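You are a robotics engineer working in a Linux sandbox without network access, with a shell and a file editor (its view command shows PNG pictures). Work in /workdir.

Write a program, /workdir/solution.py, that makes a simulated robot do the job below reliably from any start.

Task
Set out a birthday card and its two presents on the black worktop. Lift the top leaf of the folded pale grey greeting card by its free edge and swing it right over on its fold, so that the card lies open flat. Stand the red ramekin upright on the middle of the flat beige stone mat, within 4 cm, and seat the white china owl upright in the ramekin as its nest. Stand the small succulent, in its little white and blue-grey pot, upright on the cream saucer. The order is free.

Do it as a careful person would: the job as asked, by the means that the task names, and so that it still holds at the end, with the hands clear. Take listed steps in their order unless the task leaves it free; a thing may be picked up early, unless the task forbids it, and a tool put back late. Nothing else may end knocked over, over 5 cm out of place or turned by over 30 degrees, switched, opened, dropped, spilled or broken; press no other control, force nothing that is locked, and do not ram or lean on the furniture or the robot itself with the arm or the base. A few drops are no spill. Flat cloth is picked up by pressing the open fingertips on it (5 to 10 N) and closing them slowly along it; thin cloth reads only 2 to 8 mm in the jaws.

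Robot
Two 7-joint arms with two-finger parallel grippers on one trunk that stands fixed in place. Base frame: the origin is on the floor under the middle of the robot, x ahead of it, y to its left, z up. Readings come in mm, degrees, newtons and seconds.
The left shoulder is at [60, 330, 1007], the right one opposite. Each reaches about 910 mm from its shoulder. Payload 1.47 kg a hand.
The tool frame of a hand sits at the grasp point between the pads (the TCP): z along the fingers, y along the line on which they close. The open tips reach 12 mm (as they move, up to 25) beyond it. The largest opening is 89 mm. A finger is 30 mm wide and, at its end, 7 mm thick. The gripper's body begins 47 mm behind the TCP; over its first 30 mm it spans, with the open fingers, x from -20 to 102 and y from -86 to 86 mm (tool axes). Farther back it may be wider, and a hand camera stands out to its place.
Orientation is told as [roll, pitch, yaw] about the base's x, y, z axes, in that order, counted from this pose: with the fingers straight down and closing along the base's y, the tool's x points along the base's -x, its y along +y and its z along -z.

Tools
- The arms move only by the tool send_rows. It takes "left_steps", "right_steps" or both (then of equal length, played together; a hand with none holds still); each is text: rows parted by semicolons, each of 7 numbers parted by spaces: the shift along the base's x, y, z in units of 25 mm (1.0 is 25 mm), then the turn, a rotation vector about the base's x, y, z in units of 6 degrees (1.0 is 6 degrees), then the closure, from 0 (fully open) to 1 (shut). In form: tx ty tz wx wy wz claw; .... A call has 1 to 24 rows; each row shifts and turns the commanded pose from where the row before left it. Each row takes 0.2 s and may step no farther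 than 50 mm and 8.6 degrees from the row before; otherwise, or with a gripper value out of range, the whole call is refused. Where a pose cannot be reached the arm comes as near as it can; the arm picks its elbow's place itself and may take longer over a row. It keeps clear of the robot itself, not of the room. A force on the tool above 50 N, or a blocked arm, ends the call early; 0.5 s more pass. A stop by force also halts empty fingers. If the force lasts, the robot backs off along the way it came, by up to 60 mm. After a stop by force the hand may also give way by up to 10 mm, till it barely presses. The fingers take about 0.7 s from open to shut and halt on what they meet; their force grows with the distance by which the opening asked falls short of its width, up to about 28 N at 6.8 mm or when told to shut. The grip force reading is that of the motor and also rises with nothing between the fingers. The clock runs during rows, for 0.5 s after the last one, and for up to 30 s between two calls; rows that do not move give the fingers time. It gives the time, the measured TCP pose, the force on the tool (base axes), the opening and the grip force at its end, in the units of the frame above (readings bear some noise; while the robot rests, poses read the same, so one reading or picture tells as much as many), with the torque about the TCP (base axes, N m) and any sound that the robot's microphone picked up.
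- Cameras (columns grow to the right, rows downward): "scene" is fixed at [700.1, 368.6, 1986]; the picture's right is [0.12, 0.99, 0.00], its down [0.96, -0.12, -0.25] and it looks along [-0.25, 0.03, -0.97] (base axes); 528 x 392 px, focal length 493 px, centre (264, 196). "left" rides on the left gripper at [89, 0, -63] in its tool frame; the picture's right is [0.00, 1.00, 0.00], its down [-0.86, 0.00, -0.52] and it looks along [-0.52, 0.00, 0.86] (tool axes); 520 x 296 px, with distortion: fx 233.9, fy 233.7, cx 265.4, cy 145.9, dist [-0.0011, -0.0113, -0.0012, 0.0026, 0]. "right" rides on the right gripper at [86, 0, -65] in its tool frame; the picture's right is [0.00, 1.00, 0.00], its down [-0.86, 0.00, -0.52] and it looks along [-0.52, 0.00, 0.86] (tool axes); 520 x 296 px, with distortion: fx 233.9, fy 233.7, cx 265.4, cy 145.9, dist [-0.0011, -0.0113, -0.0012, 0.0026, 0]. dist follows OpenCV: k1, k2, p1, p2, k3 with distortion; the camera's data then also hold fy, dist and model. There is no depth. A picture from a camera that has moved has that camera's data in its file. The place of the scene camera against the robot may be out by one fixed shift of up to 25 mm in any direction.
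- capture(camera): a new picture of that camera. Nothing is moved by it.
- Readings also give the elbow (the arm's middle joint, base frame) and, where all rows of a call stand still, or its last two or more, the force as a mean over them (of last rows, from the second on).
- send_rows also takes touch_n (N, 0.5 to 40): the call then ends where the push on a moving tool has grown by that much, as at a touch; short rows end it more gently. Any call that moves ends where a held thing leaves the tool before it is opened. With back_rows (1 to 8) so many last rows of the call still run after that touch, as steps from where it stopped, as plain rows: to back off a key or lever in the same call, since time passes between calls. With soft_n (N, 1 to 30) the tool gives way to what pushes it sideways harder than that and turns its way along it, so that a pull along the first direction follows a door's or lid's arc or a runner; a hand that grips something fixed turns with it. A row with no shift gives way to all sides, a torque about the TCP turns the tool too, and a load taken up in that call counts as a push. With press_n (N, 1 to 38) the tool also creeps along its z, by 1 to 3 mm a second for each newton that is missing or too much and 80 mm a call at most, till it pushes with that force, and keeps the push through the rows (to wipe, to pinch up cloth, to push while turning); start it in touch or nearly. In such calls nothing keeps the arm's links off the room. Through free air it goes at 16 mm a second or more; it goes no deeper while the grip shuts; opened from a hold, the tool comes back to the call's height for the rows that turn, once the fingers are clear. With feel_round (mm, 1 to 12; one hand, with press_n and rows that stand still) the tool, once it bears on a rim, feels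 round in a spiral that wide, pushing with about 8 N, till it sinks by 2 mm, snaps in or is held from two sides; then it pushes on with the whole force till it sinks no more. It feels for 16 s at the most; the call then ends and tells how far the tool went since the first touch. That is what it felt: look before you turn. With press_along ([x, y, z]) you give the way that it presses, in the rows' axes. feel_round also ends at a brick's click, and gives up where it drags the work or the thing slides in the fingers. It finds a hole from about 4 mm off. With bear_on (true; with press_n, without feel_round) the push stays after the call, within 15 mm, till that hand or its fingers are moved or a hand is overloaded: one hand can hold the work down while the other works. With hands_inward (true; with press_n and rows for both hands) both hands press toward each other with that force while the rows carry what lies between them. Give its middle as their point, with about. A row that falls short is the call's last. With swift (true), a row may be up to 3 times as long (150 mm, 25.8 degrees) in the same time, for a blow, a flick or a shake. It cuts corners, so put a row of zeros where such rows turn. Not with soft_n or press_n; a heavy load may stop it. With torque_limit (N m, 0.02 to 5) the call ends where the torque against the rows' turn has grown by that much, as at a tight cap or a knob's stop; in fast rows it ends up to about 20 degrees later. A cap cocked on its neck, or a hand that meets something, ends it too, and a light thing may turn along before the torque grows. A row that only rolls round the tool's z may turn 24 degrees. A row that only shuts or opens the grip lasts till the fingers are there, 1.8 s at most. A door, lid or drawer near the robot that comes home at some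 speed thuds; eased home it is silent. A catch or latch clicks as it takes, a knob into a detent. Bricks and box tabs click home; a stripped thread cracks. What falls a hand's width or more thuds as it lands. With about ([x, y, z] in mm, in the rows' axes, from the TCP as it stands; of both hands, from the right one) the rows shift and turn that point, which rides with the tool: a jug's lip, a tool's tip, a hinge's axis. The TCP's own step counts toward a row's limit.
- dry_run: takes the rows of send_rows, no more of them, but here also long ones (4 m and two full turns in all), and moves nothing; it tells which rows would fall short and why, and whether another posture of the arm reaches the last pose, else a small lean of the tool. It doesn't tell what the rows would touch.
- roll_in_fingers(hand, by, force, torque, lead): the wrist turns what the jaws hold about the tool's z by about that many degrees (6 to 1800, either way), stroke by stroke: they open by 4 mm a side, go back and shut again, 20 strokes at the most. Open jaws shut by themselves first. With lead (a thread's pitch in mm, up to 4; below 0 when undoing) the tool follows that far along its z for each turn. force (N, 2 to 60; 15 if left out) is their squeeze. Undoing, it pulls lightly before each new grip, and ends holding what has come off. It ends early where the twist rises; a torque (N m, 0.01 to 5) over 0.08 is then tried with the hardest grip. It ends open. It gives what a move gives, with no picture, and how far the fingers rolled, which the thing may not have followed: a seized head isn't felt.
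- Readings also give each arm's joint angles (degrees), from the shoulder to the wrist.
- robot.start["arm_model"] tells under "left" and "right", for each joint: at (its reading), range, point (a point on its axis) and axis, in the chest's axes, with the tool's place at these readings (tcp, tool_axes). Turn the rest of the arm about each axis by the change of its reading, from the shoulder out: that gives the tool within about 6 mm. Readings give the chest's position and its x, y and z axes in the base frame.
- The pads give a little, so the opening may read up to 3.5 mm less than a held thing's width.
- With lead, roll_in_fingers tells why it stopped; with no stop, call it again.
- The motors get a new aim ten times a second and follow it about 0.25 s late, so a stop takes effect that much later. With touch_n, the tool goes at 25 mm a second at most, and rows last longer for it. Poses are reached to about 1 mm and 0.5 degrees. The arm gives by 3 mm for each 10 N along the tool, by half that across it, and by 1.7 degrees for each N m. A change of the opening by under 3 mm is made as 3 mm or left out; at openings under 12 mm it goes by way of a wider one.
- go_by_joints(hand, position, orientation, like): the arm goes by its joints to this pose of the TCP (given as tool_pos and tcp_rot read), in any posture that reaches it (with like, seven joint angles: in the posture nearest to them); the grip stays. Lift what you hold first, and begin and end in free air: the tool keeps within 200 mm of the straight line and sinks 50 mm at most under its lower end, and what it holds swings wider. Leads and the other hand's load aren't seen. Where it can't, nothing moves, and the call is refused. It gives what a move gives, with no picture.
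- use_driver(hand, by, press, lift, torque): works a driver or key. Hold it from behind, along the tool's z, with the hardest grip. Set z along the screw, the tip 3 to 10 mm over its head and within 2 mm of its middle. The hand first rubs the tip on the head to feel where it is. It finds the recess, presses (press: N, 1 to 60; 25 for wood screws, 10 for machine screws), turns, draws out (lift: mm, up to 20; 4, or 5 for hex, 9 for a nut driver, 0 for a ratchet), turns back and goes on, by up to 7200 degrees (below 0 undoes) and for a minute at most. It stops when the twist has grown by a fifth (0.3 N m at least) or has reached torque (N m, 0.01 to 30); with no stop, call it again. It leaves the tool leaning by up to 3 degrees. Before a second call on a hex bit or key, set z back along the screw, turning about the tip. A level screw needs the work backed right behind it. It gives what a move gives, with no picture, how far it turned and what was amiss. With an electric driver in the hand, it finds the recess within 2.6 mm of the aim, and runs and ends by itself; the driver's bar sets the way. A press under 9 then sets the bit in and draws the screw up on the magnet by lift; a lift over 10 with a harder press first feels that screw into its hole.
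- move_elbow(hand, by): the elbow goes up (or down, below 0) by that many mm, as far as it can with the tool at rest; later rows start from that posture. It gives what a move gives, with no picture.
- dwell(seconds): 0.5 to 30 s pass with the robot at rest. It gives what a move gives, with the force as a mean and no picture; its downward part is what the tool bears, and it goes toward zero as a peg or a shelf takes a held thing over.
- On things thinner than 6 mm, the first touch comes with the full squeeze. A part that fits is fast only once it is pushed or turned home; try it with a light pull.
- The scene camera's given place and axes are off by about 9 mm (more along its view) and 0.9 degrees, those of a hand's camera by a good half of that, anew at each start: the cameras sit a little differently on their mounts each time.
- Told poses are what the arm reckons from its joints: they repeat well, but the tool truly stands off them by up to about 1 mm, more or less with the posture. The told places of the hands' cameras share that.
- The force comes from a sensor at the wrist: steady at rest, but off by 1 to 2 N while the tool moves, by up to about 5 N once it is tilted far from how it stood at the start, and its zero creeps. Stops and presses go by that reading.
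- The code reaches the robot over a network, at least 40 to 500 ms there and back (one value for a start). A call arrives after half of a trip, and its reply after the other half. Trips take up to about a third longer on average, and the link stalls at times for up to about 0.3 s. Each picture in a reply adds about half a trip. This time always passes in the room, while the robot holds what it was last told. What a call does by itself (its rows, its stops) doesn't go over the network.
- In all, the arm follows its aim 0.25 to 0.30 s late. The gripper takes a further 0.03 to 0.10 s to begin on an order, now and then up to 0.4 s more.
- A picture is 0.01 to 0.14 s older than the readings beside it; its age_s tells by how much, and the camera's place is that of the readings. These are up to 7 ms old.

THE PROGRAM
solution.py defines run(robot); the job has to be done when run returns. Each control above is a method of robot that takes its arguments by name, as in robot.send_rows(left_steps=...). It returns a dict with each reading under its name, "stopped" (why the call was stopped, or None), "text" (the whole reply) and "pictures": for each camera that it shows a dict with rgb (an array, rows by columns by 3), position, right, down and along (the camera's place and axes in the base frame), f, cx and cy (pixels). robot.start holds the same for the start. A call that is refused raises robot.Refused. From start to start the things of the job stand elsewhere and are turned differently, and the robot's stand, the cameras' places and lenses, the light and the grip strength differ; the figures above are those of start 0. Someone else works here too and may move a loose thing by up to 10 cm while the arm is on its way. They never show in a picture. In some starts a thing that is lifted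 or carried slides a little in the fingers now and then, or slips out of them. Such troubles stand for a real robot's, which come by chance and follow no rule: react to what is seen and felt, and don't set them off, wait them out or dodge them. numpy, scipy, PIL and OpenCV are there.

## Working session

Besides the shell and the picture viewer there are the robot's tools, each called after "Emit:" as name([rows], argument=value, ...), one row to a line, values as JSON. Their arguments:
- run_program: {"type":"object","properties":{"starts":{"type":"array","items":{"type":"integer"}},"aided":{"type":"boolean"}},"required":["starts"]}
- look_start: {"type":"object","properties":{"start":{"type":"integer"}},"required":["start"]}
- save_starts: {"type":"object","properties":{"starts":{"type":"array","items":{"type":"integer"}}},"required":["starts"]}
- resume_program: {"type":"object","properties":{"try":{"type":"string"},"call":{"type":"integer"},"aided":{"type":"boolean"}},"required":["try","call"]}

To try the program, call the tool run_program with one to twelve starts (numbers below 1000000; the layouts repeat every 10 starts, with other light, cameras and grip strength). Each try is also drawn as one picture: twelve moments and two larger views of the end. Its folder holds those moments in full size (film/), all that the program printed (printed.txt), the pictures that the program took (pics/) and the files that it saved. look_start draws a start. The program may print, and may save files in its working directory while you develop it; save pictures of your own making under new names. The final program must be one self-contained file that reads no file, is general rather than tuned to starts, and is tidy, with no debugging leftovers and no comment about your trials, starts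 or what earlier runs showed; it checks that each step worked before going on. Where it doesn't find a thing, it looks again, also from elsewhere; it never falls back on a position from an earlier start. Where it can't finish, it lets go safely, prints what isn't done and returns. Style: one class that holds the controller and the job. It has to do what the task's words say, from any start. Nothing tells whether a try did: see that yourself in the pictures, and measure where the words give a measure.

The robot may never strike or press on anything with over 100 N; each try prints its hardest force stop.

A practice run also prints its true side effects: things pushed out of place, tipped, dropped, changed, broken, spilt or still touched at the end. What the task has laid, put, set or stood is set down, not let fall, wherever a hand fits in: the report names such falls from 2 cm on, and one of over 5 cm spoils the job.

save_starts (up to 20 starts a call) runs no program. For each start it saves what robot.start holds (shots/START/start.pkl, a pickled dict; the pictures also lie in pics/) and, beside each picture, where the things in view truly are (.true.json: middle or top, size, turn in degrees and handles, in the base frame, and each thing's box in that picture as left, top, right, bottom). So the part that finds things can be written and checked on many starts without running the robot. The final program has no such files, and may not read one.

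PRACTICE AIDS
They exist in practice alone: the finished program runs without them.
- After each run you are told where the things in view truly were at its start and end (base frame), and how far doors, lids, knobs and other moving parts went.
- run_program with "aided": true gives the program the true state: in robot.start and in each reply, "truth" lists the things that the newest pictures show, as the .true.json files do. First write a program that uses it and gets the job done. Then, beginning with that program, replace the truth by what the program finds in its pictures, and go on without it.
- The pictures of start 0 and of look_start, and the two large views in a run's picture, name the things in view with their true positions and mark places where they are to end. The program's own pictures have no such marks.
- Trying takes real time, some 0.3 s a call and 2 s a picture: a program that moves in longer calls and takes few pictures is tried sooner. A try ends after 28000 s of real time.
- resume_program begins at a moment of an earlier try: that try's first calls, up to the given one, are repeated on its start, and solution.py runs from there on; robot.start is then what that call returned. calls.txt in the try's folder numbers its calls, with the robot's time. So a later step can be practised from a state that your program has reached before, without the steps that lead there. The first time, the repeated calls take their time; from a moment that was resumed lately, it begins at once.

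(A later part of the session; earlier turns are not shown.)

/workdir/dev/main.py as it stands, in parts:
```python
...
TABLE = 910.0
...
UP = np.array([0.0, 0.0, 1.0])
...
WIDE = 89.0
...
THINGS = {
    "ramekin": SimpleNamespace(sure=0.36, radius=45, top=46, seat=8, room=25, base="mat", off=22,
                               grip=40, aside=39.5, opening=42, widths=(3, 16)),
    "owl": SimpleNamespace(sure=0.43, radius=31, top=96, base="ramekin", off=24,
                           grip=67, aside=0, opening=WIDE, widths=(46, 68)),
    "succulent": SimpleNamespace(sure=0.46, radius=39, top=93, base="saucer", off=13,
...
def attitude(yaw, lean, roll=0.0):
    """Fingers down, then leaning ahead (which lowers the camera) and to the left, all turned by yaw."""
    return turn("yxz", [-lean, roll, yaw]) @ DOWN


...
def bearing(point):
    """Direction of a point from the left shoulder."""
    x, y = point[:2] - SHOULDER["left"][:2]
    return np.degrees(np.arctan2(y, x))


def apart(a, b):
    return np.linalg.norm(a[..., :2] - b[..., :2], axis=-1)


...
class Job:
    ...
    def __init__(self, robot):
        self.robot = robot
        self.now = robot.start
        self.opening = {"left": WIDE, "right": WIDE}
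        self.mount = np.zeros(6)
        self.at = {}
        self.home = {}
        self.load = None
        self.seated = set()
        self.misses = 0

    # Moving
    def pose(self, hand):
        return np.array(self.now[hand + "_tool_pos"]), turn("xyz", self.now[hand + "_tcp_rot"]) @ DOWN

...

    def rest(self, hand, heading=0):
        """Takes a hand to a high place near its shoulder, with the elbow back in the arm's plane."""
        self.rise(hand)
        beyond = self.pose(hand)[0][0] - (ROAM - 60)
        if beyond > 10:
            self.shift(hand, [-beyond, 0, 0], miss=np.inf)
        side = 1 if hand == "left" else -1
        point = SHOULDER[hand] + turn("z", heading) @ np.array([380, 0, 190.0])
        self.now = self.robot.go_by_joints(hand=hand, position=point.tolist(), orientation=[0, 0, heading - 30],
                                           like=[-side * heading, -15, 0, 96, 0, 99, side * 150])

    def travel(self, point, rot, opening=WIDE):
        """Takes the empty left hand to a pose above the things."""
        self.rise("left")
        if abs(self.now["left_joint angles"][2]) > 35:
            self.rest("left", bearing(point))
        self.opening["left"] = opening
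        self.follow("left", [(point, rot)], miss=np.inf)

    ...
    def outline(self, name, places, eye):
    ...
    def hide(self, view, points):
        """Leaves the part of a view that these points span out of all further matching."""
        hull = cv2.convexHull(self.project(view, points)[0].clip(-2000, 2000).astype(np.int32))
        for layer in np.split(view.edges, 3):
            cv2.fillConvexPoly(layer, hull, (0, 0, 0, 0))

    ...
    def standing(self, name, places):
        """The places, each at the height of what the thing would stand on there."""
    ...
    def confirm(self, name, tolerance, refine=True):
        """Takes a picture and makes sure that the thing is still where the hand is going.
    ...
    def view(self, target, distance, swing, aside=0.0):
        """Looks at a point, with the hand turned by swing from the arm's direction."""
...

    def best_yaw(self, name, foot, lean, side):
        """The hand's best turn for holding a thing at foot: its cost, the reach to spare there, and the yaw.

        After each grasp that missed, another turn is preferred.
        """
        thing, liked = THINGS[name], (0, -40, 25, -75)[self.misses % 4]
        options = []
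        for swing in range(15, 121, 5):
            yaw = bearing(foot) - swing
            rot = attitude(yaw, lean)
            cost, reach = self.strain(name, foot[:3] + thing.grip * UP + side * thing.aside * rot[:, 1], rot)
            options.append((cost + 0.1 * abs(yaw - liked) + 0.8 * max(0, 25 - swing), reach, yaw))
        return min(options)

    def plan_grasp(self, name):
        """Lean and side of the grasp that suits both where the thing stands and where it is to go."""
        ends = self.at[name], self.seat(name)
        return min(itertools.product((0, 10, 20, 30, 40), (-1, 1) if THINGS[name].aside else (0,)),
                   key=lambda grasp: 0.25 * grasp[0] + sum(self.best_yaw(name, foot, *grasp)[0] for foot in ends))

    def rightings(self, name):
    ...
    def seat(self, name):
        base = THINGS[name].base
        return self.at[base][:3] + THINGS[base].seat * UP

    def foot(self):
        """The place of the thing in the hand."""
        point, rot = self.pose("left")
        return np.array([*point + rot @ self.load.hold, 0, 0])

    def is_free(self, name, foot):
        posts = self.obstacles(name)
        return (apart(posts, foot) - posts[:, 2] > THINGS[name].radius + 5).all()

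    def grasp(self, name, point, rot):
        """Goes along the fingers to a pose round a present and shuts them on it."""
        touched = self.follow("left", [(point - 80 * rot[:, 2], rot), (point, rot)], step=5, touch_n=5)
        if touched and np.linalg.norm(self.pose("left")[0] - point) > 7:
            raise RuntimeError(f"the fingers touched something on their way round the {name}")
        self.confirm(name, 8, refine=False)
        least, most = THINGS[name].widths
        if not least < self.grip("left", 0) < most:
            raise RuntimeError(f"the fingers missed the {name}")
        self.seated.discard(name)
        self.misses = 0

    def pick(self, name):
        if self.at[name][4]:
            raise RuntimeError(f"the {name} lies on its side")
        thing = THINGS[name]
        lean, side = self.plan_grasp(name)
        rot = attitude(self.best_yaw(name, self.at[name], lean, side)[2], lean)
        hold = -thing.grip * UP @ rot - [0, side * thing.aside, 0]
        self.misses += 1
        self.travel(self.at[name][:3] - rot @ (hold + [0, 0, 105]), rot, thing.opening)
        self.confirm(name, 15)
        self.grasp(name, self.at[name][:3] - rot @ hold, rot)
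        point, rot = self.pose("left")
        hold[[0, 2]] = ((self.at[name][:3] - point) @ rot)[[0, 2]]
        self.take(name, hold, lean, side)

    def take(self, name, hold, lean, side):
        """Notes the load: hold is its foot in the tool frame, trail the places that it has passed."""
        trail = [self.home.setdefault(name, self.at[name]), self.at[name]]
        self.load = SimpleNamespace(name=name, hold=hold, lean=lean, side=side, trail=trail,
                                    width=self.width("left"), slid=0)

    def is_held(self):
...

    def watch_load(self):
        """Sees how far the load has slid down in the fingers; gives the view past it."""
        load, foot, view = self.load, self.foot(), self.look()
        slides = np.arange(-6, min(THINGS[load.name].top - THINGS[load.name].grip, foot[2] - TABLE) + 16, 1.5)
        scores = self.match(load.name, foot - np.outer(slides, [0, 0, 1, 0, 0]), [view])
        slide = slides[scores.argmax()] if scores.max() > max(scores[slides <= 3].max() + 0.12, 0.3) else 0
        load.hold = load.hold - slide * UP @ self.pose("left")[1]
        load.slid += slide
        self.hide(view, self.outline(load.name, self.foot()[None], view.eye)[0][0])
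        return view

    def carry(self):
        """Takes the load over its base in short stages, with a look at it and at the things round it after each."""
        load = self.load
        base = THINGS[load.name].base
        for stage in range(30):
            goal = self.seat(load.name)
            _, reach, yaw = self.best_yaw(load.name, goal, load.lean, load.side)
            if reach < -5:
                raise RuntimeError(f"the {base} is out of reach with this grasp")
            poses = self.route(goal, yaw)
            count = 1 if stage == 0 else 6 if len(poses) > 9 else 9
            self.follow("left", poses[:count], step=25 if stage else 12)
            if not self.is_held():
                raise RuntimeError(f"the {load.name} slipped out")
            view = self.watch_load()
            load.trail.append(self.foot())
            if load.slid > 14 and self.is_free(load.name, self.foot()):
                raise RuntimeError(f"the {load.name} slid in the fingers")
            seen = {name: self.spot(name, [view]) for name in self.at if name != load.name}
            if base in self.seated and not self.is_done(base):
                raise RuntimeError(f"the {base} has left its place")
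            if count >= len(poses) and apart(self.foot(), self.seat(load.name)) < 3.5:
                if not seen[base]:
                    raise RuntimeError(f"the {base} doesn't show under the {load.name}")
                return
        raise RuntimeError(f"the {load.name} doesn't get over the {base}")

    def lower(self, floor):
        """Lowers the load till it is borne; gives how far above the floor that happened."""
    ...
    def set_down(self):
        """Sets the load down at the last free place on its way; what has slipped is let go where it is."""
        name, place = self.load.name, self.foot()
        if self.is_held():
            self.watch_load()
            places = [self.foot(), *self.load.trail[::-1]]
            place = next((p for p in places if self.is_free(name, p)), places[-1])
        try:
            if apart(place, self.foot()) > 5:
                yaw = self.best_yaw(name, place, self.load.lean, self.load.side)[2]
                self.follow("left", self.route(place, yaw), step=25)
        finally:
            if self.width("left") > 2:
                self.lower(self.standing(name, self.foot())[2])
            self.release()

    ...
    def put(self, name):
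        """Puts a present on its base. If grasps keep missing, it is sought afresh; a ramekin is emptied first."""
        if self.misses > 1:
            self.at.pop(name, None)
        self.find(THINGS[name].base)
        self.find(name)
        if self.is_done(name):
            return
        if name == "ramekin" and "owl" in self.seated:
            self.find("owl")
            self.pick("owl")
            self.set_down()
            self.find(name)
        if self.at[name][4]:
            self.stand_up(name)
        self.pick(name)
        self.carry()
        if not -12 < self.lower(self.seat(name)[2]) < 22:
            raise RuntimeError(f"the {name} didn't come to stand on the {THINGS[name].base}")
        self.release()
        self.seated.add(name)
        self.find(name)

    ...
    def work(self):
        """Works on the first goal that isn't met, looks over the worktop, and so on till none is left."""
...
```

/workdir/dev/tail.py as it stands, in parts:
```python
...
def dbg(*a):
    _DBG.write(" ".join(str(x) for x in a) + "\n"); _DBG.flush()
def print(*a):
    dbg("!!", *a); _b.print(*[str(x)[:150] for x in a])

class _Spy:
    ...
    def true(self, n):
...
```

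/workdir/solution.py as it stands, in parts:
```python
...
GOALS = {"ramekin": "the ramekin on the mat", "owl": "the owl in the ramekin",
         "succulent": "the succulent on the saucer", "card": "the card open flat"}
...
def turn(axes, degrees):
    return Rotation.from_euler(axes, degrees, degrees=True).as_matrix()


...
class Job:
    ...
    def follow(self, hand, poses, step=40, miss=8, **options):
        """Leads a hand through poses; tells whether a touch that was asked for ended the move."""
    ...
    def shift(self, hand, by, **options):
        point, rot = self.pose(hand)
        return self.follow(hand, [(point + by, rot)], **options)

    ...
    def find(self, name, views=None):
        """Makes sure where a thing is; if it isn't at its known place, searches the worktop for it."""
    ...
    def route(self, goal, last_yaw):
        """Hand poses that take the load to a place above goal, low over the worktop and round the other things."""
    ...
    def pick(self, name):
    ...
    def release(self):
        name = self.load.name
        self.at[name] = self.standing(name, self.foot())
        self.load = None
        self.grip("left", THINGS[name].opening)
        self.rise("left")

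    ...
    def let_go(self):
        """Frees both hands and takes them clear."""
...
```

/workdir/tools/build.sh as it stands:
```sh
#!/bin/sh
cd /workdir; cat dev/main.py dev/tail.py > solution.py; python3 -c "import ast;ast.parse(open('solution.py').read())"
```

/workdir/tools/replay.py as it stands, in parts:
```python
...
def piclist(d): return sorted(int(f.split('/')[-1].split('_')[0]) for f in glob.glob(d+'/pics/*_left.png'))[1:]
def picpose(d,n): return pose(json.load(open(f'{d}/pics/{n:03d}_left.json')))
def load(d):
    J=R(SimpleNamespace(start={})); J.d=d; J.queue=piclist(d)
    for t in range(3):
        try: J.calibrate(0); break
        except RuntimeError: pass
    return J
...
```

View /workdir/view/s4416.png

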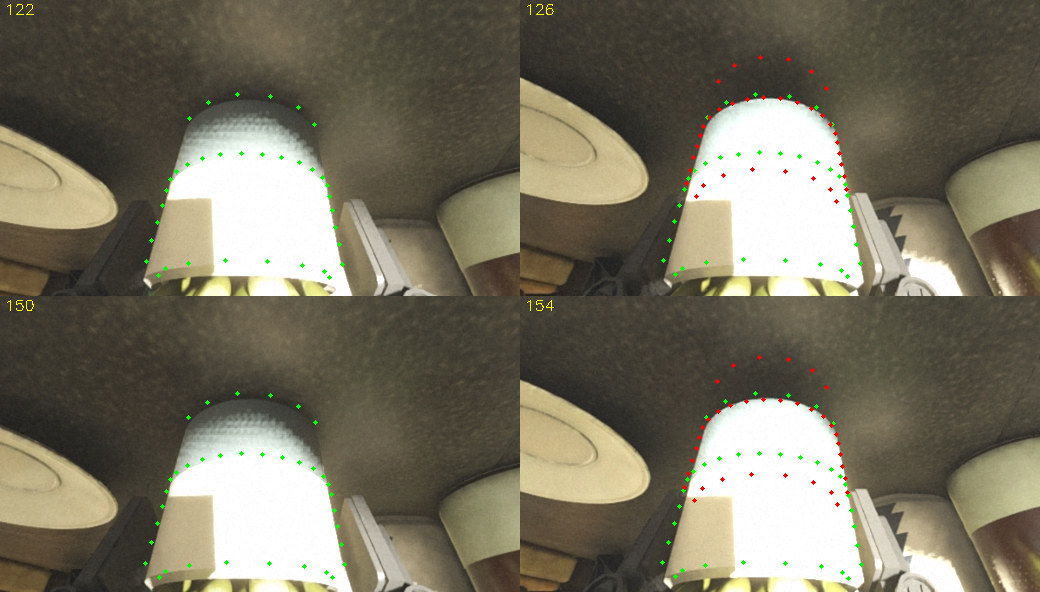

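View /workdir/runs/032_start4422/film.png

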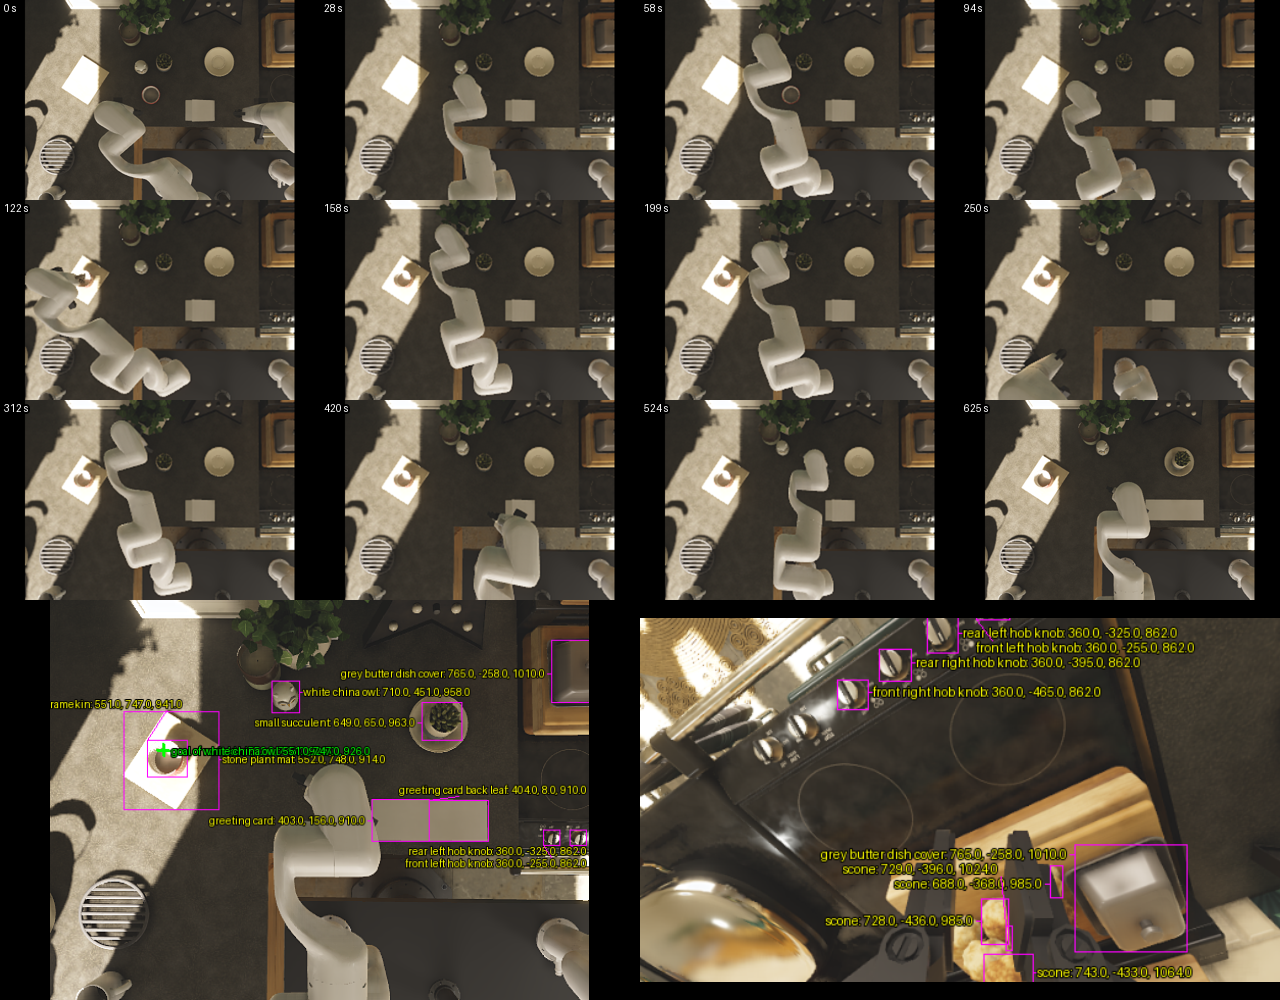

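```bash
cd /workdir; sed -n 68,125p runs/032_start4422/calls.txt | awk '{printf "%s %s %s | ", $1,$2,substr($4,1,4)} END {print ""}'; python3 - <<'E'
exec(open('tools/replay.py').read())
d='runs/032_start4422'
pics=piclist(d); P=[picpose(d,n) for n in pics]
sel=[(n,p,r) for n,(p,r) in zip(pics,P) if p[2]<1095 and p[0]>600 and 400<p[1]<520]
tiles=[]
for n,p,r in sel:
    yaw=np.degrees(np.arctan2(-r[0,1],r[1,1])); lean=np.degrees(np.arccos(-r[2,2]))
    print(n,p.round(0),round(yaw),round(lean),end=' ; ')
for n,p,r in (sel[2],sel[3]):
    tiles.append(cv2.imread(f'{d}/pics/{n:03d}_left.png'))
cv2.imwrite('view/o4422.png',np.hstack(tiles))
import pickle
st=pickle.load(open(sorted(glob.glob('shots/*/start.pkl'))[0],'rb'))
print(); print([(j['range']) for j in st['arm_model']['left']['joints']] if isinstance(st['arm_model']['left'],dict) and 'joints' in st['arm_model']['left'] else str(st['arm_model']['left'])[:600])
seen=set()
for f in glob.glob('shots/*/pics/*.true.json')+glob.glob('shots/*/*.true.json'):
    t=json.load(open(f)); t=t if isinstance(t,list) else t.get('things',t)
    for x in t:
        nm=x.get('name')
        if nm not in seen and any(k in nm for k in ('candle','ivy','star','plant','owl')): seen.add(nm); print(str(x)[:230])
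E
cat dev/tail.py | head -50 | cut -c1-140
```

```text
68 117.1 capt | 69 121.6 send | 70 121.8 capt | 71 125.2 send | 72 125.3 capt | 73 127.8 send | 74 128.0 capt | 75 133.3 send | 76 133.5 capt | 77 134.8 go_b | 78 136.7 send | 79 138.1 send | 80 139.6 go_b | 81 141.1 send | 82 141.2 capt | 83 143.1 send | 84 143.3 capt | 85 145.2 send | 86 145.3 capt | 87 149.0 send | 88 149.1 capt | 89 151.6 send | 90 151.8 capt | 91 154.3 send | 92 154.4 capt | 93 158.3 send | 94 159.2 go_b | 95 161.3 send | 96 163.2 send | 97 164.7 go_b | 98 166.2 send | 99 166.4 capt | 100 169.1 send | 101 169.2 capt | 102 171.1 send | 103 171.2 capt | 104 174.8 send | 105 175.0 capt | 106 179.5 send | 107 179.7 capt | 108 182.4 send | 109 182.5 capt | 110 184.5 send | 111 184.7 capt | 112 189.3 send | 113 189.5 capt | 114 191.3 send | 115 191.4 capt | 116 196.5 send | 117 197.4 go_b | 118 199.4 send | 119 201.0 send | 120 203.6 go_b | 121 205.1 send | 122 205.3 capt | 123 207.2 send | 124 207.3 capt | 125 210.0 send | 
94 [616. 455. 979.] -22 10 ; 112 [ 696.  459. 1084.] -29 10 ; 139 [ 677.  461. 1077.] -14 20 ; 165 [ 697.  459. 1081.] -30 10 ; 191 [ 677.  460. 1079.] -14 20 ; 217 [ 695.  460. 1083.] -29 10 ; 241 [ 676.  461. 1077.] -14 20 ; 266 [ 695.  460. 1082.] -29 10 ; 291 [ 678.  460. 1077.] -14 20 ; 316 [ 696.  459. 1082.] -29 10 ; 
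{'at': [-57.9, -22.35, 17.33, 108.26, 6.51, 93.14, 138.56], 'range': [[-175.0, 175.0], [-116.0, 118.0], [-175.0, 175.0], [-3.0, 181.0], [-175.0, 175.0], [-95.0, 178.0], [-175.0, 175.0]], 'point': [[60.0, 330.0, 0.0], [60.0, 330.0, 0.0], [0.8, 235.6, 271.0], [38.7, 266.6, 290.0], [297.7, 483.5, 385.7], [297.7, 483.5, 385.7], [354.7, 533.8, 288.8]], 'axis': [[0.0, 0.0, -1.0], [-0.8471, 0.5314, 0.0], [0.2021, 0.3221, -0.9249], [-0.6622, 0.7407, 0.1133], [-0.7485, -0.6608, -0.0549], [-0.6618, 0.7497, 0.0001], [-0.0001, -0.0003, 1.0]], 'slides': [False, False, False, False, False, False, False], 't
{'name': 'stone plant mat', 'centre': [464.0, 651.0, 914.0], 'size': [200.0, 165.0, 8.0], 'yaw': 103.0, 'tilt': 0, 'foot_top_z': [910.0, 918.0], 'box': [382, 99, 471, 186]}
{'name': 'white china owl', 'centre': [631.0, 456.0, 958.0], 'size': [62.0, 62.0, 96.0], 'yaw': -5.0, 'tilt': 0, 'foot_top_z': [910.0, 1006.0], 'box': [400, 215, 433, 240]}
{'name': 'two-tone candle jar', 'centre': [777.0, 561.0, 965.0], 'size': [94.0, 94.0, 110.0], 'yaw': -90.0, 'tilt': 0, 'foot_top_z': [910.0, 1020.0], 'box': [75, 194, 120, 224]}


# ---------------- dev logging (not part of the final program)
import pickle as _pk, time as _time, builtins as _b
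np.set_printoptions(suppress=True, precision=1, linewidth=200)
_DBG = open("dbg.txt", "w")
def dbg(*a):
    _DBG.write(" ".join(str(x) for x in a) + "\n"); _DBG.flush()
def print(*a):
    dbg("!!", *a); _b.print(*[str(x)[:150] for x in a])

class _Spy:
    def __init__(self, robot):
        self._r = robot; self.truth = {}; self.job = None; self.Refused = robot.Refused; self.start = robot.start; self.note(robot.start)
    def note(self, o):
        if o.get("stopped"): dbg("    stop", o["stopped"][:40], o["left_tool_pos"], o["left_force"], o["left_torque"])
        if o.get("left_elbow") and (o["left_elbow"][2] < 1150 or o["right_elbow"][2] < 1080):
            dbg("    elbow", o["left_elbow"], o["right_elbow"], o["left_joint angles"], o["left_tcp_rot"], o["left_force"], o["left_grip_wid
        names = {"white china owl": "owl", "small succulent": "succulent", "stone plant mat": "mat", "greeting card": "card", "greeting card
        for t in o.get("truth") or []:
            n = names.get(t["name"], t["name"])
            if "top" in t:
                if n != "saucer": continue
                t = dict(centre=t["top"], foot_top_z=[t["top"][2] - 6], yaw=t["yaw"], tilt=0)
            old = self.truth.get(n); j = self.job
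            if old and n in THINGS and not (j and j.load and j.load.name == n) and np.hypot(*(np.array(old["centre"]) - t["centre"])[:2]) > 
                dbg("!! MOVED", n, old["centre"], old["yaw"], "->", t["centre"], t["yaw"], "t", o.get("t"), "tcp", o.get("left_tool_pos"))
            self.truth[n] = t
        return o
    def __getattr__(self, k):
        f = getattr(self._r, k)
        return lambda **kw: self.note(f(**kw)) if k != "dry_run" else (lambda r: (dbg("    dry", r["text"][:150]), r)[1])(f(**kw))
    def true(self, n):
        t = self.truth
        if n == "card":
            if "leaf" not in t: return None
            l = t["leaf"]; return np.array([*l["pivot"][:2], TABLE, np.degrees(np.arctan2(l["axis"][1], l["axis"][0])), l["now"]])
        if n not in t: return None
        z = t[n]["centre"][2] - dict(ramekin=23, owl=48, succulent=46.5, mat=4).get(n, 0)
        return np.array([*t[n]["centre"][:2], TABLE if n == "saucer" else z, t[n]["yaw"] if n == "mat" else 0, 0])

class _Dev(Job):
    log = []
    def err(self, n, p):
        t = self.robot.true(n)
        if t is None: return ""
        e = p - t; e[3] = (e[3] + 90) % 180 - 90
        return f"err {e[[0,1,2,3,4] if n == 'card' else [0,1,2]]}" + (" !! BIG" if np.abs(e).max() > 6 else "")
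    def look(self):
        import sys
```

View /workdir/view/o4422.png

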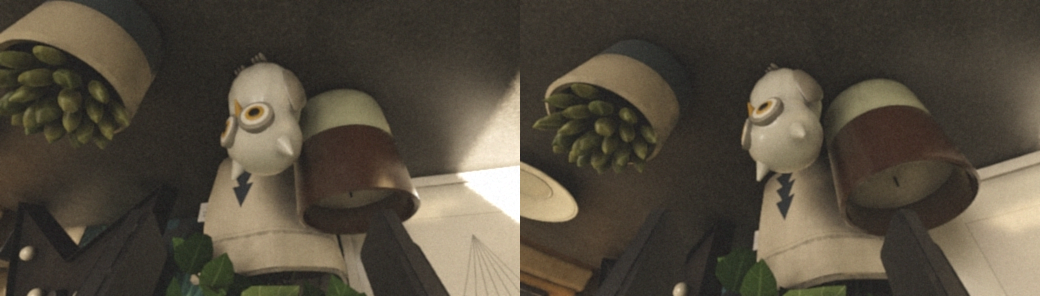

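```bash
cd /workdir; cp dev/main.py dev/main_v8.py; python3 - <<'E'
p='dev/main.py'; s=open(p).read()
def sub(old,new):
    global s
    assert s.count(old)==1,old
    s=s.replace(old,new)
sub('''        self.mount = np.zeros(6)
''','''        self.wind = {"left": 1, "right": 1}
        self.mount = np.zeros(6)
''')
sub('''        self.seated = set()
        self.misses = 0
''','''        self.seated = set()
        self.misses = []
''')
sub('''    def rest(self, hand, heading=0):
        """Takes a hand to a high place near its shoulder, with the elbow back in the arm's plane."""
''','''    def rest(self, hand, heading=0, wind=1):
        """Takes a hand to a high place near its shoulder, with the elbow back in the arm's plane.

        The wrist's stop lies in the arm's direction: wind (1 or -1) tells on which side of it the hand is to work.
        """
''')
sub('''        self.now = self.robot.go_by_joints(hand=hand, position=point.tolist(), orientation=[0, 0, heading - 30],
                                           like=[-side * heading, -15, 0, 96, 0, 99, side * 150])
''','''        self.now = self.robot.go_by_joints(hand=hand, position=point.tolist(), orientation=[0, 0, heading - 30 * wind],
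                                           like=[-side * heading, -15, 0, 96, 0, 99, side * wind * 150])
        self.wind[hand] = wind
''')
sub('''    def travel(self, point, rot, opening=WIDE):''','''    def travel(self, point, rot, opening=WIDE, wind=1):''')
sub('''        if abs(self.now["left_joint angles"][2]) > 35:
            self.rest("left", bearing(point))
''','''        if abs(self.now["left_joint angles"][2]) > 35 or wind != self.wind["left"]:
            self.rest("left", bearing(point), wind)
''')
sub('''    def best_yaw(self, name, foot, lean, side):
        """The hand's best turn for holding a thing at foot: its cost, the reach to spare there, and the yaw.

        After each grasp that missed, another turn is preferred.
        """
        thing, liked = THINGS[name], (0, -40, 25, -75)[self.misses % 4]
        options = []
        for swing in range(15, 121, 5):
            yaw = bearing(foot) - swing
''','''    def missed_yaws(self, foot):
        return np.array([yaw for place, yaw in self.misses if apart(place, foot) < 20])

    def best_yaw(self, name, foot, lean, side, wind):
        """The hand's best turn for holding a thing at foot: its cost, the reach to spare there, and the yaw.

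        Turns near those at which a grasp there has failed are avoided: something may stand in the fingers' way.
        """
        thing, missed = THINGS[name], self.missed_yaws(foot)
        options = []
        for swing in range(15, 121, 5):
            yaw = bearing(foot) - wind * swing
''')
sub('''            options.append((cost + 0.1 * abs(yaw - liked) + 0.8 * max(0, 25 - swing), reach, yaw))
''','''            cost += 1.2 * (50 - np.abs(missed - yaw)).clip(0).sum()
            options.append((cost + 0.1 * abs(yaw) + 0.8 * max(0, 25 - swing), reach, yaw))
''')
sub('''        """Lean and side of the grasp that suits both where the thing stands and where it is to go."""
        ends = self.at[name], self.seat(name)
        return min(itertools.product((0, 10, 20, 30, 40), (-1, 1) if THINGS[name].aside else (0,)),
                   key=lambda grasp: 0.25 * grasp[0] + sum(self.best_yaw(name, foot, *grasp)[0] for foot in ends))
''','''        """Lean, side and wind of the grasp that suits both where the thing stands and where it is to go."""
        def cost(grasp):
            lean, _, wind = grasp
            ends = self.at[name], self.seat(name)
            return 0.25 * lean + 25 * (wind < 0) + sum(self.best_yaw(name, foot, *grasp)[0] for foot in ends)

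        return min(itertools.product((0, 10, 20, 30, 40), (-1, 1) if THINGS[name].aside else (0,), (1, -1)), key=cost)
''')
sub('''        self.seated.discard(name)
        self.misses = 0
''','''        self.seated.discard(name)
''')
sub('''        lean, side = self.plan_grasp(name)
        rot = attitude(self.best_yaw(name, self.at[name], lean, side)[2], lean)
        hold = -thing.grip * UP @ rot - [0, side * thing.aside, 0]
        self.misses += 1
        self.travel(self.at[name][:3] - rot @ (hold + [0, 0, 105]), rot, thing.opening)
        self.confirm(name, 15)
        self.grasp(name, self.at[name][:3] - rot @ hold, rot)
''','''        lean, side, wind = self.plan_grasp(name)
        yaw = self.best_yaw(name, self.at[name], lean, side, wind)[2]
        rot = attitude(yaw, lean)
        hold = -thing.grip * UP @ rot - [0, side * thing.aside, 0]
        self.misses.append((self.at[name], yaw))
        self.travel(self.at[name][:3] - rot @ (hold + [0, 0, 105]), rot, thing.opening, wind)
        self.confirm(name, 15)
        self.grasp(name, self.at[name][:3] - rot @ hold, rot)
        self.misses.pop()
''')
sub('''        """Notes the load: hold is its foot in the tool frame, trail the places that it has passed."""
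        trail = [self.home.setdefault(name, self.at[name]), self.at[name]]
        self.load = SimpleNamespace(name=name, hold=hold, lean=lean, side=side, trail=trail,
                                    width=self.width("left"), slid=0)
''','''        """Notes the load: its foot in the tool frame (hold), where it has been (trail), how far it can slide (play)."""
        trail = [self.home.setdefault(name, self.at[name]), self.at[name]]
        self.load = SimpleNamespace(name=name, hold=hold, lean=lean, side=side, trail=trail, width=self.width("left"),
                                    slid=0, play=THINGS[name].top - THINGS[name].grip + 16)
''')
sub('''    def watch_load(self):
''','''    def note_slide(self, slide):
        self.load.hold = self.load.hold - slide * UP @ self.pose("left")[1]
        self.load.slid += slide

    def watch_load(self):
''')
sub('''        slides = np.arange(-6, min(THINGS[load.name].top - THINGS[load.name].grip, foot[2] - TABLE) + 16, 1.5)
''','''        slides = np.arange(-6, min(load.play, foot[2] - TABLE + 16), 1.5)
''')
sub('''        slide = slides[scores.argmax()] if scores.max() > max(scores[slides <= 3].max() + 0.12, 0.3) else 0
        load.hold = load.hold - slide * UP @ self.pose("left")[1]
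        load.slid += slide
        self.hide(view, self.outline(load.name, self.foot()[None], view.eye)[0][0])
        return view
''','''        if scores.max() > max(scores[slides <= 3].max() + 0.12, 0.3):
            self.note_slide(slides[scores.argmax()])
        self.hide(view, self.outline(load.name, self.foot()[None], view.eye)[0][0])
        return view

    def feel_slide(self):
        """Touches the load down to feel how far it has slid. A slide that glare has faked is not believed again."""
        load = self.load
        faked = -self.lower(self.standing(load.name, self.foot())[2])
        if 12 < faked < load.slid + 8:
            self.note_slide(-faked)
            load.play = faked - 9
        return load.slid
''')
sub('''            _, reach, yaw = self.best_yaw(load.name, goal, load.lean, load.side)
''','''            _, reach, yaw = self.best_yaw(load.name, goal, load.lean, load.side, self.wind["left"])
''')
sub('''            if load.slid > 14 and self.is_free(load.name, self.foot()):
''','''            if load.slid > 14 and self.is_free(load.name, self.foot()) and self.feel_slide() > 14:
''')
sub('''                yaw = self.best_yaw(name, place, self.load.lean, self.load.side)[2]
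''','''                yaw = self.best_yaw(name, place, self.load.lean, self.load.side, self.wind["left"])[2]
''')
sub('''        if self.misses > 1:
            self.at.pop(name, None)
''','''        if name in self.at and len(self.missed_yaws(self.at[name])) > 1:
            del self.at[name]
''')
sub('''        if not -12 < self.lower(self.seat(name)[2]) < 22:
''','''        if not -12 - self.load.slid < self.lower(self.seat(name)[2]) < 22:
''')
open(p,'w').write(s)
E
awk 'length>120 {print FILENAME": "FNR}' dev/main.py; grep -n "misses" dev/main.py dev/tail.py | cut -c1-140; sed -n 50,200p dev/tail.py | cut -c1-200 | grep -n "def \|KNOCK\|ONLY"; cat tools/build.sh
```

```text
dev/main.py:98:        self.misses = []
dev/main.py:575:        return np.array([yaw for place, yaw in self.misses if apart(place, foot) < 20])
dev/main.py:726:        self.misses.append((self.at[name], yaw))
dev/main.py:730:        self.misses.pop()
11:    def spot(self, name, views):
15:    def candidates(self, name, views):
17:    def posture(self, name, views):
19:    def plan_righting(self, name):
22:    def knock(self, name, direction):
27:    def overview(self, names):
29:        if KNOCK and not hasattr(self, "knocked"):
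30:            self.knocked = 1; self.knock(KNOCK[0], KNOCK[1] if KNOCK[1] is not None else (self.robot.start["left_tool_pos"][0] * 977) % 360); super().overview(list(self.at))
31:    def calibrate(self, twist):
34:    def plan_grasp(self, name):
36:    def watch_load(self):
40:    def lower(self, floor):
42:    def pinch(self, hand):
45:    def room_for_card(self):
48:ONLY = None
49:KNOCK = None
51:def run(robot):
52:    if ONLY:
54:            if k not in ONLY: del GOALS[k]
#!/bin/sh
cd /workdir; cat dev/main.py dev/tail.py > solution.py; python3 -c "import ast;ast.parse(open('solution.py').read())"
```

```bash
cd /workdir; sed -n 83,110p dev/tail.py | cut -c1-220; sh tools/build.sh; tail -8 solution.py
```

```text
    def plan_grasp(self, name):
        g = super().plan_grasp(name); dbg("grasp", name, g, np.array(self.best_yaw(name, self.at[name], *g)), np.array(self.best_yaw(name, self.seat(name), *g))); return g
    def watch_load(self):
        try: return super().watch_load()
        finally:
            n = self.load.name; dbg("    load", n, "slid", self.load.slid, "h", round(self.foot()[2] - TABLE), self.err(n, self.foot()), "tilt", self.robot.truth.get(n, {}).get("tilt"), "w", self.width("left"), "F", self
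    def lower(self, floor):
        r = super().lower(floor); dbg("    lower", self.load.name, round(float(r), 1), self.err(self.load.name, self.foot()), "F", self.now["left_force"], "w", self.width("left"), "tilt", self.robot.truth.get(self.load.n
    def pinch(self, hand):
        try: super().pinch(hand)
        finally: dbg("    pinch", hand, self.width(hand), self.err("card", self.at["card"]).replace("!! BIG", ""), self.now[hand + "_joint angles"])
    def room_for_card(self):
        r = super().room_for_card(); dbg("card", self.at["card"], "shift", r); return r

ONLY = None
KNOCK = None
MOUNT = None
def run(robot):
    if ONLY:
        for k in list(GOALS):
            if k not in ONLY: del GOALS[k]
    spy = _Spy(robot); job = spy.job = _Dev(spy)
    try: job.run()
    finally:
        _pk.dump(job.log, open("log.pkl", "wb")); dbg("END t", job.now["t"], "pictures", len(job.log), "cpu", round(_time.process_time()))
def run(robot):
    if ONLY:
        for k in list(GOALS):
            if k not in ONLY: del GOALS[k]
    spy = _Spy(robot); job = spy.job = _Dev(spy)
    try: job.run()
    finally:
        _pk.dump(job.log, open("log.pkl", "wb")); dbg("END t", job.now["t"], "pictures", len(job.log), "cpu", round(_time.process_time()))
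```

Emit:
run_program(starts=[4416,4422], aided=true)

```text
start 4416: the program ran to its end; ended at 304 s after 161 calls; force stops 0; side effects: none; picture: runs/033_start4416/film.png
truly, at the start (base frame, mm): greeting card back leaf middle [450.0, 195.0, 951.0], turned to 31.9 degrees (shut 0.0, open 180.0); ramekin middle [433.0, 464.0, 933.0], turned -164.0 degrees; stone plant mat middle [342.0, 651.0, 914.0], turned -159.0 degrees; white china owl middle [558.0, 452.0, 958.0], turned 159.0 degrees; ramekin top [433.0, 464.0, 918.0], turned -164.0 degrees; small succulent middle [704.0, 395.0, 956.0], turned 90.0 degrees; saucer top [661.0, 237.0, 916.0], turned 34.0 degrees; greeting card middle [450.0, 207.0, 910.0], turned 0.0 degrees; front left hob knob middle [410.0, -205.0, 862.0], turned to 0.0 degrees (shut 0.0, open -270.0); rear left hob knob middle [410.0, -275.0, 862.0], turned to 0.0 degrees (shut 0.0, open -270.0); saucer middle [661.0, 237.0, 920.0], turned 34.0 degrees
truly, at the end (base frame, mm): greeting card back leaf middle [452.0, 62.0, 910.0], turned to 180.0 degrees (shut 0.0, open 180.0); ramekin middle [341.0, 650.0, 941.0], turned -159.0 degrees; stone plant mat middle [342.0, 651.0, 914.0], turned -159.0 degrees; white china owl middle [341.0, 650.0, 974.0], turned 169.0 degrees; small succulent middle [665.0, 235.0, 963.0], turned 75.0 degrees; greeting card middle [450.0, 210.0, 910.0], turned 1.0 degrees; rear right hob knob middle [410.0, -345.0, 862.0], turned to 0.0 degrees (shut 0.0, open -270.0); rear left hob knob middle [410.0, -275.0, 862.0], turned to 0.0 degrees (shut 0.0, open -270.0); front right hob knob middle [410.0, -415.0, 862.0], turned to 0.0 degrees (shut 0.0, open -270.0);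 front left hob knob middle [410.0, -205.0, 862.0], turned to 0.0 degrees (shut 0.0, open -270.0); scone middle [738.0, -318.0, 985.0]; saucer middle [661.0, 237.0, 920.0], turned 34.0 degrees; top left oven knob middle [410.0, -505.0, 862.0], turned to 0.0 degrees (shut 0.0, open 270.0); scone middle [779.0, -346.0, 1024.0]; scone middle [778.0, -386.0, 985.0]; bottom left oven knob middle [410.0, -575.0, 862.0], turned to 0.0 degrees (shut 0.0, open 270.0)
truly, parts that move: greeting card back leaf turns from 0 (shut) to 180 (open) degrees: 31.9 at the start, 31.9 to 180 on the way, 180 at the end; front left hob knob turns from 0 (shut) to -270 (open) degrees: 0 at the start, 0 to 0 on the way, 0 at the end; rear left hob knob turns from 0 (shut) to -270 (open) degrees: 0 at the start, 0 to 0 on the way, 0 at the end; rear right hob knob turns from 0 (shut) to -270 (open) degrees: 0 at the start, 0 to 0 on the way, 0 at the end; front right hob knob turns from 0 (shut) to -270 (open) degrees: 0 at the start, 0 to 0 on the way, 0 at the end; top left oven knob turns from 0 (shut) to 270 (open) degrees: 0 at the start, 0 to 0 on the way, 0 at the end; left unit top drawer slides from 0 (shut) to 420 (open) mm: 0 at the start, 0 to 0 on the way, 0 at the end; bottom left oven knob turns from 0 (shut) to 270 (open) degrees: 0 at the start, 0 to 0 on the way, 0 at the end
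All done.

start 4422: the program ran to its end; ended at 338 s after 197 calls; force stops 0; side effects: none; picture: runs/033_start4422/film.png
truly, at the start (base frame, mm): greeting card back leaf middle [400.0, 145.0, 951.0], turned to 31.9 degrees (shut 0.0, open 180.0); ramekin middle [476.0, 407.0, 933.0], turned -150.0 degrees; stone plant mat middle [552.0, 748.0, 914.0], turned 148.0 degrees; white china owl middle [613.0, 456.0, 958.0], turned -79.0 degrees; ramekin top [476.0, 407.0, 918.0], turned -150.0 degrees; small succulent middle [636.0, 343.0, 956.0], turned -139.0 degrees; saucer top [649.0, 63.0, 916.0], turned 18.0 degrees; greeting card middle [400.0, 157.0, 910.0], turned 0.0 degrees; saucer middle [649.0, 63.0, 920.0], turned 18.0 degrees; front left hob knob middle [360.0, -255.0, 862.0], turned to 0.0 degrees (shut 0.0, open -270.0); two-tone candle jar middle [777.0, 511.0, 965.0], turned -90.0 degrees
truly, at the end (base frame, mm): greeting card back leaf middle [403.0, 6.0, 910.0], turned to 180.0 degrees (shut 0.0, open 180.0); ramekin middle [551.0, 746.0, 941.0], turned -135.0 degrees; stone plant mat middle [552.0, 748.0, 914.0], turned 148.0 degrees; white china owl middle [550.0, 746.0, 974.0], turned -64.0 degrees; small succulent middle [648.0, 65.0, 963.0], turned -166.0 degrees; scone middle [688.0, -368.0, 985.0]; greeting card middle [403.0, 154.0, 910.0], turned 0.0 degrees; scone middle [729.0, -396.0, 1024.0]; scone middle [743.0, -433.0, 1064.0]; rear left hob knob middle [360.0, -325.0, 862.0], turned to 0.0 degrees (shut 0.0, open -270.0); rear right hob knob middle [360.0, -395.0, 862.0], turned to 0.0 degrees (shut 0.0, open -270.0); front left hob knob middle [360.0, -255.0, 862.0], turned to 0.0 degrees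 (shut 0.0, open -270.0); front right hob knob middle [360.0, -465.0, 862.0], turned to 0.0 degrees (shut 0.0, open -270.0); scone middle [728.0, -436.0, 985.0]; grey butter dish cover middle [765.0, -258.0, 1010.0], turned -88.0 degrees; scone middle [754.0, -474.0, 1024.0]
truly, parts that move: greeting card back leaf turns from 0 (shut) to 180 (open) degrees: 31.9 at the start, 31.9 to 180 on the way, 180 at the end; front left hob knob turns from 0 (shut) to -270 (open) degrees: 0 at the start, 0 to 0 on the way, 0 at the end; rear left hob knob turns from 0 (shut) to -270 (open) degrees: 0 at the start, 0 to 0 on the way, 0 at the end; rear right hob knob turns from 0 (shut) to -270 (open) degrees: 0 at the start, 0 to 0 on the way, 0 at the end; front right hob knob turns from 0 (shut) to -270 (open) degrees: 0 at the start, 0 to 0 on the way, 0 at the end; star lamp button slides from 0 (shut) to 4 (open) mm: -0 at the start, -0 to -0 on the way, -0 at the end
Trouble: the owl slid in the fingers
All done.
```

```bash
cd /workdir; for s in 4416 4422; do echo "== $s"; grep "MOVED\|Trouble\|^grasp\|lower\|slid [1-9]\|load succ" runs/033_start$s/dbg.txt | cut -c1-150 | head -22; done; sed -n 71,80p dev/tail.py | cut -c1-200
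```

```text
== 4416
grasp ramekin (0, -1, 1) [  0.5 231.7  -5.2] [ 13.5 215.   -1.1]
    lower ramekin 1.8 err [-1.7  0.9 -1.2] F [0.0, 0.4, -1.6] w 8.2 tilt 4
grasp owl (0, 0, 1) [  1.1 111.5 -11.1] [ 16.5 169.8  -1.2]
    lower owl -0.3 err [ 0.1  0.9 -0.3] F [-0.1, 0.3, 0.0] w 55.8 tilt 0
grasp succulent (20, 0, 1) [  2.3 102.8 -19.1] [  3.4 135.5 -33.7]
    load succulent slid 28.5 h -6 err [ -4.9   2.5 -28.2] !! BIG tilt 1 w 78.0 F [0.0, 0.4, -3.3]
    lower succulent -28.4 err [ -4.1   2.8 -28.9] !! BIG F [-0.4, 0.2, -2.3] w 78.0 tilt 0
    load succulent slid 0.1050299107664614 h 38 err [-4.3  3.4  0.8] tilt 1 w 78.0 F [0.2, 0.3, -2.8]
    load succulent slid 0.1050299107664614 h 38 err [-3.3  3.4  0.4] tilt 0 w 78.0 F [0.2, 0.4, -3.3]
    lower succulent 0.3 err [-3.9  3.5 -0.2] F [0.2, 0.1, -2.7] w 78.0 tilt 0
== 4422
grasp ramekin (0, -1, 1) [  1.4 212.  -14.4] [13.5 32.1  0.5]
    lower ramekin 1.0 err [-0.8  0.4 -1. ] F [0.2, 0.2, -1.7] w 8.3 tilt 2
grasp owl (10, 0, 1) [  2.2 115.  -22.1] [20.2 38.9  0.5]
    load owl slid 18.0 h 5 err [-1.8 -0.7  5. ] tilt 2 w 56.4 F [0.2, 0.0, -0.8]
    lower owl 5.1 err [-1.8 -0.7  5.1] F [0.4, 0.1, 0.2] w 56.4 tilt 2
!! Trouble: the owl slid in the fingers
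    load owl slid 18.0 h 5 err [-1.8 -0.7  5.1] tilt 2 w 56.4 F [0.4, 0.1, 0.2]
    lower owl 5.1 err [-1.9 -0.7  5.1] F [0.5, 0.3, 0.5] w 56.4 tilt 2
grasp owl (10, 0, 1) [  1.7 116.5 -17. ] [20.2 39.   0.5]
    lower owl 0.1 err [ 0.  -0.3  0.1] F [0.0, -0.1, 1.1] w 55.6 tilt 1
grasp succulent (20, 0, 1) [  2.4 166.7 -23.6] [ 16.9 101.  -49.3]
    load succulent slid 0 h 23 err [-0.4 -0.5 -0.4] tilt 0 w 77.2 F [0.3, 0.2, -2.8]
    load succulent slid 0 h 22 err [-0.6 -0.9 -0. ] tilt 1 w 77.2 F [0.1, 0.2, -2.8]
    load succulent slid 0 h 23 err [-0.4 -0.3  3.1] tilt 0 w 77.2 F [0.1, 0.1, -2.7]
    load succulent slid 0 h 38 err [-0.2 -0.7  2.9] tilt 0 w 76.7 F [0.1, 0.2, -2.8]
    load succulent slid 0 h 38 err [ 0.1 -0.2  3.7] tilt 0 w 76.7 F [0.2, 0.1, -2.4]
    lower succulent 3.5 err [ 0.1 -0.2  3. ] F [-0.1, 0.2, -1.3] w 77.2 tilt 0
    def knock(self, name, direction):
        self.find(name); d = turn("z", direction)[:, 0]; p = self.at[name][:3]
        rot = attitude(bearing(p) - 30, 10)
        self.travel(p - 55 * d + 170 * UP, rot, 0); self.follow("left", [(p - 55 * d + 95 * UP, rot), (p + 25 * d + 95 * UP, rot)], step=10)
        self.robot.dwell(seconds=2); self.rise("left"); self.rest("left")
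    def overview(self, names):
        super().overview(names)
        if KNOCK and not hasattr(self, "knocked"):
            self.knocked = 1; self.knock(KNOCK[0], KNOCK[1] if KNOCK[1] is not None else (self.robot.start["left_tool_pos"][0] * 977) % 360); super().overview(list(self.at))
    def calibrate(self, twist):
```

```bash
cd /workdir; python3 - <<'E'
p='dev/tail.py'; s=open(p).read()
s=s.replace('''    def overview(self, names):
        super().overview(names)
''','''    def plant(self, name, theta):
        d = turn("z", theta)[:, 0]; jar = np.array([*(self.at["card"][:2] + [377, 428]), TABLE])
        goal = jar - (47 + THINGS[name].radius + 12) * d
        for _ in range(3):
            try:
                self.find(name); self.plan_grasp = lambda name: (20, 0, -1); self.pick(name); break
            except RuntimeError as e: dbg("plant:", e); self.let_go()
            finally: self.__dict__.pop("plan_grasp", None)
        yaw = max(theta, bearing(goal) + 18); pre = goal - [40, 0, 0]
        self.follow("left", self.route(pre, yaw), step=25); self.shift("left", goal - pre, step=10, touch_n=5)
        self.lower(TABLE); self.release(); self.home.clear(); self.misses.clear(); self.rest("left")
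        dbg("!! Trouble: PLANTED", name, theta, goal)
    def overview(self, names):
        super().overview(names)
        if PLANT and not hasattr(self, "planted"):
            self.planted = 1
            x = self.at["ramekin"][:2]
            L = int(np.argmin([np.hypot(*(x - q)) for q in ((405,435),(398,358),(476,407),(326,316),(454,468),(426,489),(433,464),(474,419),(365,375),(355,439))]))
            name, theta = PLANT[L]
            for k in list(GOALS):
                if k not in (("ramekin", "owl") if name == "owl" else ("succulent",)): del GOALS[k]
            self.plant(name, theta); super().overview(list(self.at))
''')
s=s.replace("KNOCK = None\n","KNOCK = None\nPLANT = None\n")
open(p,'w').write(s)
E
sh tools/build.sh; sed -i 's/^PLANT = None/PLANT = {2: ("owl", 42), 3: ("owl", 60), 4: ("owl", 15), 8: ("owl", 35), 0: ("owl", 62), 5: ("succulent", 50), 6: ("succulent", 55), 9: ("owl", 50)}/' solution.py; grep -n "^PLANT" solution.py
```

```text
1125:PLANT = {2: ("owl", 42), 3: ("owl", 60), 4: ("owl", 15), 8: ("owl", 35), 0: ("owl", 62), 5: ("succulent", 50), 6: ("succulent", 55), 9: ("owl", 50)}
```

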